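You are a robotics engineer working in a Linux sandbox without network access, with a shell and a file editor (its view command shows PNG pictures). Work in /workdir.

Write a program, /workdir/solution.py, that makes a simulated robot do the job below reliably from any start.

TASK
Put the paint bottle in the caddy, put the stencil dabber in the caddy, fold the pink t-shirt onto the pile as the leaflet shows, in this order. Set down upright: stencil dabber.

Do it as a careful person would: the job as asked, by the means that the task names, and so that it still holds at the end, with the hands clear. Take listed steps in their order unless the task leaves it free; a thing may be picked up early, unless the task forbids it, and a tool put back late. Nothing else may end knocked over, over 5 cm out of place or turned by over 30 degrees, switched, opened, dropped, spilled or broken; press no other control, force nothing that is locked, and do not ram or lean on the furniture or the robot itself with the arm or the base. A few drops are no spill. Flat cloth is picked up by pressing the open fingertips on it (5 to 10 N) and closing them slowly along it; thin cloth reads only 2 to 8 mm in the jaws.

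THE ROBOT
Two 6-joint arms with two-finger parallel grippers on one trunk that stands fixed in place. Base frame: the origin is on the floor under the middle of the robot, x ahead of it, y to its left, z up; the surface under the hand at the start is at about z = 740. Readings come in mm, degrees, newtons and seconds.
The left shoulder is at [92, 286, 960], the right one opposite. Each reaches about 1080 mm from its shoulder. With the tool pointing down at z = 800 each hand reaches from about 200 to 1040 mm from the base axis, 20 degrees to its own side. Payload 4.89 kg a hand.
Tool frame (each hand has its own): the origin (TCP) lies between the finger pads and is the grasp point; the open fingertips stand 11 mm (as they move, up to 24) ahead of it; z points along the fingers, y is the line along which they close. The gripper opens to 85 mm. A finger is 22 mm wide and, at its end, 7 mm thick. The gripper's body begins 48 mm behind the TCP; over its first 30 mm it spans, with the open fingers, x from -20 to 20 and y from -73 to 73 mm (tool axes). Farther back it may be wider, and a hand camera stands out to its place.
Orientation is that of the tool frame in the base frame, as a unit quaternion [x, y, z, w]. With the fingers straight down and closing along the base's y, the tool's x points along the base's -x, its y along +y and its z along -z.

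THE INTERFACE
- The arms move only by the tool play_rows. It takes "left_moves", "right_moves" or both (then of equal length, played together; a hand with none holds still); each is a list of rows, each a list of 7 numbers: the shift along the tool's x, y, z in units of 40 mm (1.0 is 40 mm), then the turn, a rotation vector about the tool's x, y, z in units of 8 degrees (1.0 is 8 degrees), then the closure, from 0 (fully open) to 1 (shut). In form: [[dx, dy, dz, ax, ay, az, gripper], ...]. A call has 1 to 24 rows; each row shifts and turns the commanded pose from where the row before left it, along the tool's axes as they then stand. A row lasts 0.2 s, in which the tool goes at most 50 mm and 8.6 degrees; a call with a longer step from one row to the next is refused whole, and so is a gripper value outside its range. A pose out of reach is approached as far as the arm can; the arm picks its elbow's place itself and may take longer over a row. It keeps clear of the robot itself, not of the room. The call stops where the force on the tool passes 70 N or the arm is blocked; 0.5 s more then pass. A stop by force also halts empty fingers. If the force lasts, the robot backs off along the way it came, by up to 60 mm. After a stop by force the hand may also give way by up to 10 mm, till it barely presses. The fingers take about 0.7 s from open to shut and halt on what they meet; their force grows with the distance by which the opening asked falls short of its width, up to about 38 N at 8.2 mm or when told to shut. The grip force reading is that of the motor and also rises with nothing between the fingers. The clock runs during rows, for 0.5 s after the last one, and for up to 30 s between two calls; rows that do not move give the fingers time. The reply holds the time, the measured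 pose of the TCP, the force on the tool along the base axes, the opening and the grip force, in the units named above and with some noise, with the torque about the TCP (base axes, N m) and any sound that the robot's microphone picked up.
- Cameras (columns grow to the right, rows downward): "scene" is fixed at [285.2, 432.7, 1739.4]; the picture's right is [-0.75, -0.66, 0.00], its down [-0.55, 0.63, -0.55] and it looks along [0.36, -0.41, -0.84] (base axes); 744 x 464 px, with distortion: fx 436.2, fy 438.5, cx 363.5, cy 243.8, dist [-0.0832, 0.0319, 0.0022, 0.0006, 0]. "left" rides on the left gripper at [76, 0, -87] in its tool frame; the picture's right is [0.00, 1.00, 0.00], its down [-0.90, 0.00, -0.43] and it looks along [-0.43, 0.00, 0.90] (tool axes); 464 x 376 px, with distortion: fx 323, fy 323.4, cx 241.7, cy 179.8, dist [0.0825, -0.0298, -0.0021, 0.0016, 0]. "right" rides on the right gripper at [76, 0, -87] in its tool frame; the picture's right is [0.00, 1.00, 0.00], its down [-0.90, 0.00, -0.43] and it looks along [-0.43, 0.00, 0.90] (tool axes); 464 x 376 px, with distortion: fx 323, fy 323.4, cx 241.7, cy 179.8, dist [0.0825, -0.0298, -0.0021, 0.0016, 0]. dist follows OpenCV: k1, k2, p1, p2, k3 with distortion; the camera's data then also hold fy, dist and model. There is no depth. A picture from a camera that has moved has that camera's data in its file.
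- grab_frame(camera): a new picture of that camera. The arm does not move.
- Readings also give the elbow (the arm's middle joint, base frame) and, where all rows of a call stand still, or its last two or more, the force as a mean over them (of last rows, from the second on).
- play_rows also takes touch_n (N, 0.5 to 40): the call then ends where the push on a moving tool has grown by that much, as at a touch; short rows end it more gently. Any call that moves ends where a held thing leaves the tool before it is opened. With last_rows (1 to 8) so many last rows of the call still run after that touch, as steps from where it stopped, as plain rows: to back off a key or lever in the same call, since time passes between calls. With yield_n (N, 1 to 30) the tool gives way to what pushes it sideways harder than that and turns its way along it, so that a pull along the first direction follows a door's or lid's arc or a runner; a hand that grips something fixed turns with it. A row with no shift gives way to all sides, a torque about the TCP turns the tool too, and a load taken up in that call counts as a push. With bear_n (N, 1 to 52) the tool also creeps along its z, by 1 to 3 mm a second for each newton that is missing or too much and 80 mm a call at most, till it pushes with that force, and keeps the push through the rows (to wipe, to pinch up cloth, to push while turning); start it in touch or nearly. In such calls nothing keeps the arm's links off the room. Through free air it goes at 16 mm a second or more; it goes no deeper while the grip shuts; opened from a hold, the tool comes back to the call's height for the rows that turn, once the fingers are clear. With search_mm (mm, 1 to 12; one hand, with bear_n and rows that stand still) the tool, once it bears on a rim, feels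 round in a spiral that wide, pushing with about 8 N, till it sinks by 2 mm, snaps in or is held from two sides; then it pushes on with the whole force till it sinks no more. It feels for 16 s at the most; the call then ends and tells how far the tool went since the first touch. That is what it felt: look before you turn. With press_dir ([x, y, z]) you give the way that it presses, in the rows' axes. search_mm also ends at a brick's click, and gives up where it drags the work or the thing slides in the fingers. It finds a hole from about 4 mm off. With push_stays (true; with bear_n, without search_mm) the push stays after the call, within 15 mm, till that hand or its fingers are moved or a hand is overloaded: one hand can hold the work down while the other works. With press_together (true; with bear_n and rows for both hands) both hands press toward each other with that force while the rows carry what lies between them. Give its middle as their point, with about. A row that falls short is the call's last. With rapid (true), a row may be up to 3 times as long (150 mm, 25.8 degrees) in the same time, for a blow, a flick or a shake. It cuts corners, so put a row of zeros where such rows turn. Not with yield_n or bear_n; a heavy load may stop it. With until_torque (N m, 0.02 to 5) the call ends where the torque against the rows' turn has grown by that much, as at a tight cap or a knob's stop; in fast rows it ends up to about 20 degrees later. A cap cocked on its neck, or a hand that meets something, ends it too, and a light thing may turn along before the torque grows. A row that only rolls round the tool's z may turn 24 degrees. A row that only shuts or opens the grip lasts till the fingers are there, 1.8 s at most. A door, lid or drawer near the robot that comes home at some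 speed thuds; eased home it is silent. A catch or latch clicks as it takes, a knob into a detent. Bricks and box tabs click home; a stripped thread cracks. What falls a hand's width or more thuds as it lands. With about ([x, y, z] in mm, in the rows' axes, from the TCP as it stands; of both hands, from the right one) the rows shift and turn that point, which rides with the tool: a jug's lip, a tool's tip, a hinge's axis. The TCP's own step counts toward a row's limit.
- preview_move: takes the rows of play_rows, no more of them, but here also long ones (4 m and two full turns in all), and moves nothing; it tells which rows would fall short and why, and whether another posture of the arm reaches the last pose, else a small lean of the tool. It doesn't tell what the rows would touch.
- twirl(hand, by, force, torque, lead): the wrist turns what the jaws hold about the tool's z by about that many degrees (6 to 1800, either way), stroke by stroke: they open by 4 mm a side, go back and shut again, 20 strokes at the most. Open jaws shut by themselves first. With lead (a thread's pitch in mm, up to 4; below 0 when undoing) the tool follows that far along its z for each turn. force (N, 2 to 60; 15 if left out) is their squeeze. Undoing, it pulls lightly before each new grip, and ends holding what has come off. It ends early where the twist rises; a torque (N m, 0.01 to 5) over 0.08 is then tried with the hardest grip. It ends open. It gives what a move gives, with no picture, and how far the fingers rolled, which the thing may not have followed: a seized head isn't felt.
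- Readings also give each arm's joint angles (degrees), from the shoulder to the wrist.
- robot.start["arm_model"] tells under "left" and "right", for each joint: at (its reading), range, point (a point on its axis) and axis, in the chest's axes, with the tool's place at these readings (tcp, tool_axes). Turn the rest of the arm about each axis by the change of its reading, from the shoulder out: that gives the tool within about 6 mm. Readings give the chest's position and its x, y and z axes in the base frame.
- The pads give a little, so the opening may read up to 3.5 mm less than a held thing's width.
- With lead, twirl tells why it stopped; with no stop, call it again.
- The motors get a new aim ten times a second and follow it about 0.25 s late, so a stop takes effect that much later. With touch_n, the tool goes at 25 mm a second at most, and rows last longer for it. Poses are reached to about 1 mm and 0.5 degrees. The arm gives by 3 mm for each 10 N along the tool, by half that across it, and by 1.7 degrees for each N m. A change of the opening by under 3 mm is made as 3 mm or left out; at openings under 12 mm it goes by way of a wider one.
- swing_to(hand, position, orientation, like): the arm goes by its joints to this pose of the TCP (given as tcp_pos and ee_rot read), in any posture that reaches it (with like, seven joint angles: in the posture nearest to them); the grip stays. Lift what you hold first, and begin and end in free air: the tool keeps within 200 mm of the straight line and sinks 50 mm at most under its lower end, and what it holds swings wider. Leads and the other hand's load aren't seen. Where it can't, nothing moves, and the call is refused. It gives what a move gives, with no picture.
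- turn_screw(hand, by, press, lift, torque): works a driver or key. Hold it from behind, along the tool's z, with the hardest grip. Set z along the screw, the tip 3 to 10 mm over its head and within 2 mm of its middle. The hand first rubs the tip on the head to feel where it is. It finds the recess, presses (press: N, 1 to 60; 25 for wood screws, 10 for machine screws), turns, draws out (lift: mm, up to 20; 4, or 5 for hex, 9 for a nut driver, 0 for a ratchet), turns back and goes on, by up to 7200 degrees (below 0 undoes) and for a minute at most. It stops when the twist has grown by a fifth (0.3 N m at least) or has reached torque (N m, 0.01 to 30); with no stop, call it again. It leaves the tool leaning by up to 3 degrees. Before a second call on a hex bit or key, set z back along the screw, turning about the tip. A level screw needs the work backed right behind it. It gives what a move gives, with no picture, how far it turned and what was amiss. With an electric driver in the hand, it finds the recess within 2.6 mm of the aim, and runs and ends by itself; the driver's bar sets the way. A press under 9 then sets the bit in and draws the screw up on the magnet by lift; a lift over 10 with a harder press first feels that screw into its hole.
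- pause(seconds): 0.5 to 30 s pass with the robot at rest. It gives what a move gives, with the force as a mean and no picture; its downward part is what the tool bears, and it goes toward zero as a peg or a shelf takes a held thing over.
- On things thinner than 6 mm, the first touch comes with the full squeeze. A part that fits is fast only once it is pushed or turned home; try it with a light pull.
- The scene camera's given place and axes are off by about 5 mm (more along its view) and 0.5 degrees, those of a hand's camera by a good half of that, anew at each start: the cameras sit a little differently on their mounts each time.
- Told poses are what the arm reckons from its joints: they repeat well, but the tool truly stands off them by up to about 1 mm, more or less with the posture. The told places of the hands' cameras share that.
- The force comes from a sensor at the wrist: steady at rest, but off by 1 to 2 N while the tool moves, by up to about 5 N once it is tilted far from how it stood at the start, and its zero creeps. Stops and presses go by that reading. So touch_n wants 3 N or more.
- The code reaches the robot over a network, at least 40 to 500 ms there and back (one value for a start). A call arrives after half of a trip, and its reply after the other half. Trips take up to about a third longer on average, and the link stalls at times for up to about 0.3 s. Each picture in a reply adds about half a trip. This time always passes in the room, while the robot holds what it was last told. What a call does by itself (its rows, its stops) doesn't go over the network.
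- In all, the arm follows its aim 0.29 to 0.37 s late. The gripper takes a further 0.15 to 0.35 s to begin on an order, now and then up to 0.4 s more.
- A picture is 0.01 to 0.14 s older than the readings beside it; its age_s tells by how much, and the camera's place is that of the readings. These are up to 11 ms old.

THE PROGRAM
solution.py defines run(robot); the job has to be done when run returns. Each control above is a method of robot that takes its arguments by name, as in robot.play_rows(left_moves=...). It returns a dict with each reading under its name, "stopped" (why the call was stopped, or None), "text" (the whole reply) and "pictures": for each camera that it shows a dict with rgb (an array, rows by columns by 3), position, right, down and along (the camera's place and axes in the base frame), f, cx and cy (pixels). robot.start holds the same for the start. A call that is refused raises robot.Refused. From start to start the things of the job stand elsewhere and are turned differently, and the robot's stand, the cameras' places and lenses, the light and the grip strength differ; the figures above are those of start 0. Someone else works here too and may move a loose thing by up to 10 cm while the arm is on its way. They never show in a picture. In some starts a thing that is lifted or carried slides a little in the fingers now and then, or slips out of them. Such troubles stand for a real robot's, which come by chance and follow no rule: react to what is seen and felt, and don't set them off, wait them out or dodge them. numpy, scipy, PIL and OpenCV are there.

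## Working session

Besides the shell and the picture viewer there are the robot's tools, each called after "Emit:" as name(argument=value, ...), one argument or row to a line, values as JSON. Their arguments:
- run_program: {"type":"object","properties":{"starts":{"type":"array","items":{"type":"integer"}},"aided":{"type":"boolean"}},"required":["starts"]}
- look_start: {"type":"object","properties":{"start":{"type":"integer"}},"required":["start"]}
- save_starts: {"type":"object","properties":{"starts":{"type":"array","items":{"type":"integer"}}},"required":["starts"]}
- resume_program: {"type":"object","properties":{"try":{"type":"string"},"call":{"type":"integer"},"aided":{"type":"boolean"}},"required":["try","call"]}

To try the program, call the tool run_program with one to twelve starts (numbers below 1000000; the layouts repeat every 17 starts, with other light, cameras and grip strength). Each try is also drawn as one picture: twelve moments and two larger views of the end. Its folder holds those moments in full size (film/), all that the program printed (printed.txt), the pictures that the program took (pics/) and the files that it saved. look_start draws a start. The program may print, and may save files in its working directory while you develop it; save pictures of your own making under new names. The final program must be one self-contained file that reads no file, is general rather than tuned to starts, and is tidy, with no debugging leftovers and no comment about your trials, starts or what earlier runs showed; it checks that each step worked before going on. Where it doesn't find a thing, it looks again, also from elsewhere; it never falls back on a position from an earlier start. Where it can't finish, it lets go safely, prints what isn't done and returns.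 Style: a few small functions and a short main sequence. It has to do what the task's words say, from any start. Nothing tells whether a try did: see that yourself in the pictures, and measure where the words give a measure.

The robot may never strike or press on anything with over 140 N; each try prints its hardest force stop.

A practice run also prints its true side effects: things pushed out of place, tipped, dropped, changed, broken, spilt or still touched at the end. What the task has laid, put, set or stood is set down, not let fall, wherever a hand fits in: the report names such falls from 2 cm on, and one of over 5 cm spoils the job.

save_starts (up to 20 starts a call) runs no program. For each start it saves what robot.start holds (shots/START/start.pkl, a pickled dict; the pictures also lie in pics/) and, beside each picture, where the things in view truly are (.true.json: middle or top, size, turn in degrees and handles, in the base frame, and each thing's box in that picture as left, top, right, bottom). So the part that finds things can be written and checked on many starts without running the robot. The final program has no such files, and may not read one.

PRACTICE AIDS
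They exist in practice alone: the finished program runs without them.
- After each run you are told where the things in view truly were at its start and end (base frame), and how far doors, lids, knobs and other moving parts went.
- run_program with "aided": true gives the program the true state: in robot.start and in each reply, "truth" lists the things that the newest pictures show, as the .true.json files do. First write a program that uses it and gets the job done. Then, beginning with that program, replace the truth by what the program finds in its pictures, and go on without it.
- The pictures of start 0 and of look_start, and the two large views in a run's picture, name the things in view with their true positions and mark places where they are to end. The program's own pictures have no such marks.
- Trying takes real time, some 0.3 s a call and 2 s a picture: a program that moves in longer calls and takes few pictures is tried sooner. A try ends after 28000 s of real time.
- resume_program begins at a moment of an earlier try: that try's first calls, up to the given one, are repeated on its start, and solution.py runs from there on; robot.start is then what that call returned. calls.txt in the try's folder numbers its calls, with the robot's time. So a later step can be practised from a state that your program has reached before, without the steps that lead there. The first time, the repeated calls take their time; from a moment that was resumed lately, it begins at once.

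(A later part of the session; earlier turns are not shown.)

```bash
cd /workdir/dev; cat p1_core.py
```

```text
"""Puts the paint bottle and the stencil dabber in the caddy, then folds the pink t-shirt onto the pile.

Lengths are in mm and angles in degrees. All things are found with the two hand cameras.
"""
from collections import namedtuple

import cv2
import numpy as np
from scipy.interpolate import PchipInterpolator
from scipy.optimize import least_squares, minimize
from scipy.spatial.transform import Rotation

TABLE = 740.0
UP = np.array([0.0, 0.0, 1.0])
HANDS = ("left", "right")
SHOULDER = {"left": np.array([60.0, 420.0, 960.0]), "right": np.array([60.0, -420.0, 960.0])}
TIP = 24.0  # how far the shut fingertips stand ahead of the TCP
SHUT, OPEN = 0.0, 85.0


class Trouble(Exception):
    """A step that could not be done."""


# ---------------------------------------------------------------- geometry

def turn(axis, angle):
    return Rotation.from_rotvec(np.radians(angle) * np.asarray(axis, float)).as_matrix()


def heading(vector):
    return np.degrees(np.arctan2(vector[1], vector[0]))


class Frame:
    """A place on the table: u runs along its heading, v to the left, z up from the table top."""

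    def __init__(self, origin, yaw=0.0):
        self.origin, self.yaw = np.array([origin[0], origin[1], TABLE]), yaw
        self.axes = turn(UP, yaw)

    def __call__(self, u=0.0, v=0.0, z=0.0):
        return self.origin + self.axes @ [u, v, z]

    def local(self, points):
        return ((points - self.origin) @ self.axes)[..., :2]


def tool(yaw=0.0, lean=0.0):
    """Fingers down, closing across the heading yaw, with their tips leaning along it."""
    return turn(UP, yaw) @ turn([0, 1, 0], 180 - lean)


def edge_tool(frame, pitch, splay, roll):
    """Fingers above and below a cloth's near edge, pointing along u and down by pitch."""
    return frame.axes @ turn([0, 1, 0], pitch) @ turn(UP, splay) @ turn([1, 0, 0], roll - 90) @ tool(0, 90)


def on_tips(place, axes, gap=None):
    """The waypoint that brings the middle of the shut fingertips to a place."""
    return place - TIP * axes[:, 2], axes, gap


def in_reach(hand, position, axes):
    """Whether the arm takes this pose with its elbow still bent."""
    wrist = position - 242 * axes[:, 2] - SHOULDER[hand]
    aside = np.degrees(np.arcsin(min(1, 127 / np.hypot(*wrist[:2]))))
    normal = turn(UP, heading(wrist) + (aside if hand == "left" else -aside))[:, 1]
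    link = np.cross(axes[:, 2], normal)
    span = wrist - 100 * link / np.linalg.norm(link)
    return np.linalg.norm(span - normal * (span @ normal)) < 803


def curve(points, count):
    """Samples of a smooth path through points, slower at both ends."""
    points = np.array(points, float)
    length = np.r_[0, np.cumsum(np.linalg.norm(np.diff(points[:, :2], axis=0), axis=1))]
    t = np.arange(1, count + 1) / count
    return PchipInterpolator(length, points)((t - 0.11 * np.sin(2 * np.pi * t)) * length[-1])


# ---------------------------------------------------------------- motion

class Rig:
    """Moves the hands through waypoints (position, axes, gap), where None keeps what was before."""

    def __init__(self, robot):
        self.robot, self.reply = robot, robot.start
        self.aim = {hand: (*self.pose(hand), OPEN) for hand in HANDS}
        self.trim = {hand: np.zeros(6) for hand in HANDS}  # how each camera sits off its told mount

    def pose(self, hand):
        return np.array(self.reply[hand + "_tcp_pos"]), Rotation.from_quat(self.reply[hand + "_ee_rot"]).as_matrix()

    def gap(self, hand):
        return self.reply[hand + "_finger_gap"]

    def push(self, hand):
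        return self.reply[hand + "_contact_force"][2]

    def rows(self, ways, step, swing):
        """The rows that take the hands along their ways together, and where each hand ends."""
        at, rows = {hand: self.aim[hand] for hand in ways}, {hand: [] for hand in ways}
        for goals in zip(*ways.values()):
            goals = {hand: [old if new is None else new for old, new in zip(at[hand], (*goal, None, None))]
                     for hand, goal in zip(ways, goals)}
            spins = {hand: Rotation.from_matrix(at[hand][1].T @ goals[hand][1]).as_rotvec() for hand in ways}
            count = int(max(max(np.linalg.norm(goals[hand][0] - at[hand][0]) / step,
                                np.degrees(np.linalg.norm(spins[hand])) / swing) for hand in ways)) + 1
            for hand in ways:
                (start, axes, gap), (end, _, last_gap) = at[hand], goals[hand]
                for k in range(count):
                    now = axes @ Rotation.from_rotvec(spins[hand] * k / count).as_matrix()
                    rows[hand].append([*(now.T @ (end - start) / count / 40), *(np.degrees(spins[hand]) / count / 8),
                                       1 - np.clip(gap + (last_gap - gap) * (k + 1) / count, SHUT, OPEN) / OPEN])
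            at = goals
        return {hand + "_moves": np.array(rows[hand]).tolist() for hand in ways}, at

    def reaches(self, **ways):
        """Whether the hands could go these ways without meeting the robot; nothing moves."""
        return "every row is in reach" in self.robot.preview_move(**self.rows(ways, 1e4, 360)[0])["text"]

    def move(self, step=48.0, touch=None, **ways):
        """Plays the ways at up to step mm a row. Tells whether all hands got to their ends."""
        rows, ends = self.rows(ways, step, 8.4)
        count = len(next(iter(rows.values())))
        for part in np.array_split(np.arange(count), -(-count // 24)):
            played = {name: moves[part[0]:part[-1] + 1] for name, moves in rows.items()}
            self.reply = self.robot.play_rows(**played, **({"touch_n": touch} if touch else {}))
            if self.reply["stopped"] or "short" in self.reply["text"]:
                break
        arrived = not self.reply["stopped"] and all(np.linalg.norm(self.pose(hand)[0] - ends[hand][0]) < 8 for hand in ways)
        for hand in ways:
            pressing = arrived and self.push(hand) > 3
            self.aim[hand] = (*(ends[hand][:2] if pressing else self.pose(hand)), OPEN * (1 - played[hand + "_moves"][-1][6]))
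        return arrived

    def must(self, what, step=48.0, **ways):
        if not self.move(step, **ways):
            raise Trouble(f"the hands stopped short of {what}")

    def grip(self, **gaps):
        self.move(**{hand: [(None, None, gap)] for hand, gap in gaps.items()})

    def rise(self, height, *hands):
        """Lifts the hands straight up until they are at least this high over the table."""
        low = [hand for hand in hands if self.pose(hand)[0][2] < TABLE + height - 5]
        if low:
            self.move(**{hand: [(np.r_[self.pose(hand)[0][:2], TABLE + height],)] for hand in low})

    def park(self, hand):
        self.rise(190, hand)
        self.move(**{hand: [(np.array([420.0, 380.0 if hand == "left" else -440.0, 1060.0]), tool(), OPEN)]})
```

```bash
cd /workdir/dev; cat p2_see.py p3_stow.py
```

```text
# ---------------------------------------------------------------- seeing

class View:
    """A new picture of a hand camera, with a mask for each colour and one for the hand's own fingers."""

    def __init__(self, rig, hand):
        picture = rig.robot.grab_frame(camera=hand)["pictures"][hand]
        self.told = np.array(picture["position"]), np.array([picture["right"], picture["down"], picture["along"]]).T
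        self.lens = np.array([[picture["f"], 0, picture["cx"]], [0, picture["fy"], picture["cy"]], [0, 0, 1]])
        self.distortion, self.size = np.array(picture["dist"], float), picture["rgb"].shape[:2]
        self.mount(np.zeros(6))
        position, axes = rig.pose(hand)
        self.hidden = self.silhouette([position + part @ axes.T for part in finger_shapes(rig.gap(hand))])
        self.hidden[:3] = self.hidden[-3:] = self.hidden[:, :3] = self.hidden[:, -3:] = True
        self.masks = {name: mask & ~self.hidden for name, mask in colour_masks(picture["rgb"]).items()}
        self.mount(rig.trim[hand])

    def mount(self, trim):
        eye, axes = self.told
        self.eye, self.axes = eye + axes @ trim[:3], axes @ Rotation.from_rotvec(np.radians(trim[3:])).as_matrix()

    def pixels(self, points):
        seen = (points - self.eye) @ self.axes
        rays = np.clip(seen / np.maximum(seen[:, 2:], 1), -1.5, 1.5)
        rays[:, 2] = 1
        return cv2.projectPoints(rays, np.zeros(3), np.zeros(3), self.lens, self.distortion)[0][:, 0]

    def points(self, pixels, height):
        """Where these pixels lie, if they are so high over the table."""
        flat = cv2.undistortPoints(np.array(pixels, float).reshape(-1, 1, 2), self.lens, self.distortion)[:, 0]
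        rays = np.c_[flat, np.ones(len(flat))] @ self.axes.T
        return self.eye + rays * (TABLE + height - self.eye[2]) / np.minimum(rays[:, 2:], -1e-3)

    def silhouette(self, parts):
        mask = np.zeros(self.size, np.uint8)
        for part in parts:
            cv2.fillConvexPoly(mask, cv2.convexHull((self.pixels(part) * 8).astype(np.int32)), 1, shift=3)
        return mask > 0

    def blobs(self, colour, least):
        """The patches of a colour with at least so many pixels, largest first."""
        _, labels, stats, _ = cv2.connectedComponentsWithStats(morph(self.masks[colour], cv2.MORPH_OPEN, 3).astype(np.uint8))
        return [labels == k for k in 1 + np.argsort(-stats[1:, 4]) if stats[k, 4] >= least]

    def rim(self, colour):
        """The pixels along the free outline of the largest patch of a colour."""
        for blob in self.blobs(colour, 1500)[:1]:
            line = np.vstack(cv2.findContours(blob.astype(np.uint8), cv2.RETR_EXTERNAL, cv2.CHAIN_APPROX_NONE)[0])[:, 0]
            return line[~morph(self.hidden, cv2.MORPH_DILATE, 7)[line[:, 1], line[:, 0]]]
        return np.zeros((0, 2))


def morph(mask, operation, size):
    return cv2.morphologyEx(mask.astype(np.uint8), operation, np.ones((size, size), np.uint8)) > 0


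def finger_shapes(gap):
    inner, tip = gap / 2, 26 - 12 * (gap / OPEN) ** 2.5
    pad = [(x, y, z) for x in (-14, 14) for y, z in ((inner - 3, tip), (inner + 11, tip), (inner + 24, tip - 30), (inner - 3, -45))]
    link = [(x, y, z) for x in (-20, 20) for y, z in ((inner + 30, tip - 45), (75, -55), (inner, -55))]
    return [np.array(pad + link) * [1, side, 1] for side in (1, -1)]


def colour_masks(rgb):
    """Sorts the pixels by their logarithmic tint; the two small things are told by how they differ from the table."""
    r, g, b = np.moveaxis(np.log(cv2.GaussianBlur(rgb.astype(np.float32), (0, 0), 0.8) + 1), -1, 0)
    red, blue = r - g, b - g
    wood = (red - blue > 0.25) & (red > 0.1) & (blue < -0.06)
    pink = (red + blue > 0.26) & (blue > -0.06) & (red > 0.17) & (r > 4.25)
    lighter, redder, bluer = (x - np.median(x[wood] if wood.any() else x) for x in (g, red, blue))
    caddy = (blue - red > 0.3) & (blue > 0.1) & (red < -0.18)
    return {"wood": wood, "pink": pink, "caddy": caddy,
            "floor": (np.abs(red - blue) < 0.25) & (red + blue < 0.26) & (red > -0.08),
            "green": (red < -0.08) & (blue < 0.1 * red - 0.02),
            "dark": (lighter < -0.15) & (bluer > 0.12) & (red > -0.42),
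            "paint bottle": (lighter > 0.25) & (redder < -0.12) & (redder > -0.42) & (bluer > 0.09) & (redder + bluer < 0.05),
            "stencil dabber": morph((bluer < 0.2 * lighter - 0.115) & (redder > -0.3) & (lighter > -0.6), cv2.MORPH_CLOSE, 7)}


def look(rig, hand, target, height, yaw=0.0, tilt=0.0):
    """A view of a place from so high over the table; the camera tilts further where the arm is too short."""
    for tilt in np.arange(tilt, 50, 4):
        axes = tool(yaw, tilt - 25.5)
        eye = Frame(target, yaw)(-height * np.tan(np.radians(tilt)), 0, height)
        position = eye - axes @ [76, 0, -87]
        if in_reach(hand, position, axes):
            break
    rig.rise(190, hand)
    rig.move(**{hand: [(position, axes), (), ()]})
    return View(rig, hand)


def outline(views, colour, height):
    rims = [(view, view.rim(colour)) for view in views]
    return np.vstack([np.zeros((0, 3))] + [view.points(rim, height) for view, rim in rims if len(rim)])


def distances(points, polygon):
    sides = np.roll(polygon, -1, axis=0) - polygon
    offsets = points[:, None] - polygon
    along = np.clip((offsets * sides).sum(-1) / (sides * sides).sum(-1), 0, 1)
    return np.linalg.norm(offsets - along[..., None] * sides, axis=-1).min(1)


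def fit_outline(points, polygon, guess, scales=(30, 8, 2)):
    """The frame that lays the polygon on the points, and the share of them that it explains."""
    pose = [*guess.origin[:2], guess.yaw]
    for scale in scales:
        pose = least_squares(lambda p: distances(Frame(p, p[2]).local(points[::2]), polygon), pose,
                             loss="cauchy", f_scale=scale, x_scale=[1, 1, 0.2]).x
    frame = Frame(pose, pose[2])
    return frame, np.mean(distances(frame.local(points), polygon) < 5)


def bounding_box(points, yaw):
    """The smallest rectangle round the points: its middle, headed near yaw, its length and its width."""
    frame = Frame(points.mean(0), yaw)
    middle, (length, width), angle = cv2.minAreaRect(frame.local(points).astype(np.float32))
    quarters = round(angle / 90)
    length, width = (width, length) if quarters % 2 else (length, width)
    return Frame(frame(*middle), yaw + angle - 90 * quarters), length, width


# ---------------------------------------------------------------- the bottle and the dabber

Thing = namedtuple("Thing", "name profile grip_height grip_width")  # the profile lists (height, radius)
Sighting = namedtuple("Sighting", "frame upright score")
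BOTTLE = Thing("paint bottle", [(0, 17.5), (58, 17.5), (67, 11.5), (84, 11.5)], 52, 35)
DABBER = Thing("stencil dabber", [(0, 20), (18, 20), (19, 8), (37, 8), (42, 13), (51, 13), (56, 8)], 46, 25.5)
CADDY = Thing("caddy", None, None, None)
CADDY_INSIDE, CADDY_FLOOR, CADDY_RIM = np.array([65.0, 40.0]), 4.0, 35.0
SEARCH = [(600, 160), (820, 160), (600, -60), (600, 380), (820, 380), (820, -60), (440, 160)]


def shapes(thing, upright):
    """Convex parts in the thing's own frame; a lying one points along u, with its foot at the origin."""
    if thing is CADDY:
        return [np.array([(i * u, j * v, z) for i in (1, -1) for j in (1, -1)
                          for u, v in ((70, 38), (68, 43), (63, 45)) for z in (0, CADDY_RIM)], float)]
    around = np.radians(np.arange(0, 360, 24))
    rings = [np.c_[r * np.cos(around), r * np.sin(around), np.full(len(around), z)] for z, r in thing.profile]
    if not upright:
        rings = [ring[:, [2, 1, 0]] + thing.profile[0][1] * UP for ring in rings]
    return [np.vstack(pair) for pair in zip(rings, rings[1:])]


def match(view, blob, parts, frame, free):
    """How well a shape at this frame covers a patch, from 0 to 1. The free pixels may fill the shape too."""
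    model = view.silhouette([frame.origin + part @ frame.axes.T for part in parts])
    return np.count_nonzero(model & (blob | free)) / max(np.count_nonzero(model | blob), 1)


def sight(view, thing):
    """Where the view shows the whole thing, standing or lying, or None."""
    if thing is CADDY:
        free, stances = view.masks[BOTTLE.name] | view.masks[DABBER.name] | view.masks["dark"], [(True, range(0, 180, 20))]
    else:
        free, stances = morph(view.masks["dark"], cv2.MORPH_CLOSE, 7), [(True, [0]), (False, range(0, 360, 20))]
    border, found = morph(view.hidden, cv2.MORPH_DILATE, 3), []
    for blob in view.blobs(thing.name, 150)[:5]:
        for upright, yaws in stances if np.count_nonzero(blob & border) < 5 else ():
            parts = shapes(thing, upright)
            middle = np.vstack(parts[-2:] if thing is BOTTLE else parts).mean(0)
            centre = view.points(np.argwhere(blob).mean(0)[::-1], middle[2])[0]

            def placed(pose):
                return Frame(Frame(centre[:2] + pose[:2], pose[2])(-middle[0]), pose[2])

            def misfit(pose):
                return -match(view, blob, parts, placed(pose), free)

            first = min((np.array([0.0, 0.0, yaw]) for yaw in yaws), key=misfit)
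            if misfit(first) < -0.35:
                best = minimize(misfit, first, method="Nelder-Mead", options={
                    "initial_simplex": first + np.vstack([np.zeros(3), np.diag([8, 8, 10])]), "xatol": 0.4, "fatol": 0.01})
                found.append(Sighting(placed(best.x), upright, -best.fun - (0 if upright else 0.06)))
    best = max(found, key=lambda seen: seen.score, default=None)
    return best if best and best.score > 0.66 else None


def find(rig, thing, last=None):
    """Looks where the thing was last seen, then all over the table, and confirms it from straight above."""
    for place in ([last.origin] if last else []) + SEARCH:
        seen = sight(look(rig, "left", place, 400, tilt=6), thing)
        seen = seen and sight(look(rig, "left", seen.frame.origin, 300), thing)
        if seen:
            return seen
    raise Trouble(f"the {thing.name} was not found")


def lean_for(places, height):
    """The least lean with which the left hand reaches all these frames."""
    return next((lean for lean in range(0, 40, 3)
                 if all(in_reach("left", place(0, 0, height), tool(place.yaw, lean)) for place in places)), 40)


def outward(point):
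    return Frame(point, heading(point - SHOULDER["left"]))


def pick(rig, thing, place, lean):
    """Takes a standing thing from above, looking again on the way down. Tells whether it is held."""
    axes = tool(place.yaw, lean)
    rig.rise(190, "left")
    for height in (200, 125):
        rig.must(f"the {thing.name}", left=[(place(0, 0, height), axes, OPEN), (), ()])
        seen = sight(View(rig, "left"), thing)
        if not seen or not seen.upright or np.linalg.norm(seen.frame.origin - place.origin) > 15:
            return False
        place = seen.frame
    narrowed = [(place(0, 0, 115), None, thing.grip_width + 24), (), (place(0, 0, thing.grip_height),)]
    if rig.move(5, touch=7, left=narrowed):
        rig.grip(left=SHUT)
    return holds(rig, thing)


def holds(rig, thing):
    return rig.aim["left"][2] < 1 and rig.gap("left") > 14


def set_down(rig, place, axes, height):
    """Lowers what the left hand holds till it stands, lets go and lifts clear."""
    rig.move(20, left=[(place(0, 0, height + 22), axes)])
    rig.move(4, touch=4, left=[(place(0, 0, height - 12),)])
    rig.grip(left=rig.gap("left") + 14)
    rig.rise(150, "left")


def carry(rig, thing, caddy, spot, lean):
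    """Takes the held thing low over the table to a spot in the caddy and sets it down there."""
    height = thing.grip_height + 68
    rig.move(20, left=[(np.r_[rig.pose("left")[0][:2], TABLE + height],)])
    for _ in range(3):
        place = outward(caddy(spot))
        if not holds(rig, thing) or not rig.move(24, left=[(place(0, 0, height), tool(place.yaw, lean)), (), ()]):
            return
        view = View(rig, "left")
        held = view.silhouette([part + rig.pose("left")[0] - thing.grip_height * UP for part in shapes(thing, True)])
        clear = ~morph(view.hidden | held | view.masks[BOTTLE.name], cv2.MORPH_DILATE, 25)
        expected, blue = view.silhouette([caddy.origin + shapes(CADDY, True)[0] @ caddy.axes.T]), view.masks["caddy"]
        if np.count_nonzero(clear & expected & blue) > 0.8 * np.count_nonzero(clear & (expected | blue)):
            return set_down(rig, place, tool(place.yaw, lean), thing.grip_height + CADDY_FLOOR)
        caddy = facing(find(rig, CADDY, caddy).frame, caddy.yaw)
    raise Trouble("the caddy would not stay in place")


def facing(frame, yaw):
    """The frame, turned half round if that brings its heading nearer to yaw."""
    return Frame(frame.origin, yaw + (frame.yaw - yaw + 90) % 180 - 90)


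def stow(rig, thing, other, known):
    """Stands the thing in the caddy, in the end that leaves most room for the other one."""
    for _ in range(6):
        for each in (CADDY, other, thing):
            seen = find(rig, each, known.get(each.name))
            known[each.name] = seen.frame
        caddy, neighbour = known[CADDY.name], known[other.name].origin
        inside = caddy.local(seen.frame.origin)
        if seen.upright and np.all(np.abs(inside) < CADDY_INSIDE - 12) and (thing is DABBER or abs(inside[0]) > 15):
            return
        if not seen.upright:
            raise Trouble(f"the {thing.name} has fallen over")
        spot = -31 * np.sign(caddy.local(neighbour)[0] or 1)
        wall = caddy(*np.clip(inside, -CADDY_INSIDE, CADDY_INSIDE))
        nearest = min((neighbour, wall) if np.any(np.abs(inside) > CADDY_INSIDE) else (neighbour,),
                      key=lambda point: np.linalg.norm(point - seen.frame.origin)) - seen.frame.origin
        place = outward(seen.frame.origin)
        if np.linalg.norm(nearest) < 110:
            place = facing(Frame(place.origin, heading(nearest)), place.yaw)
        lean = lean_for([place, outward(caddy(spot))], 130)
        if pick(rig, thing, place, lean):
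            carry(rig, thing, caddy, spot, lean)
            known[thing.name] = Frame(rig.pose("left")[0])
        rig.grip(left=max(rig.aim["left"][2], 50))
    raise Trouble(f"the {thing.name} would not stand in the caddy")
```

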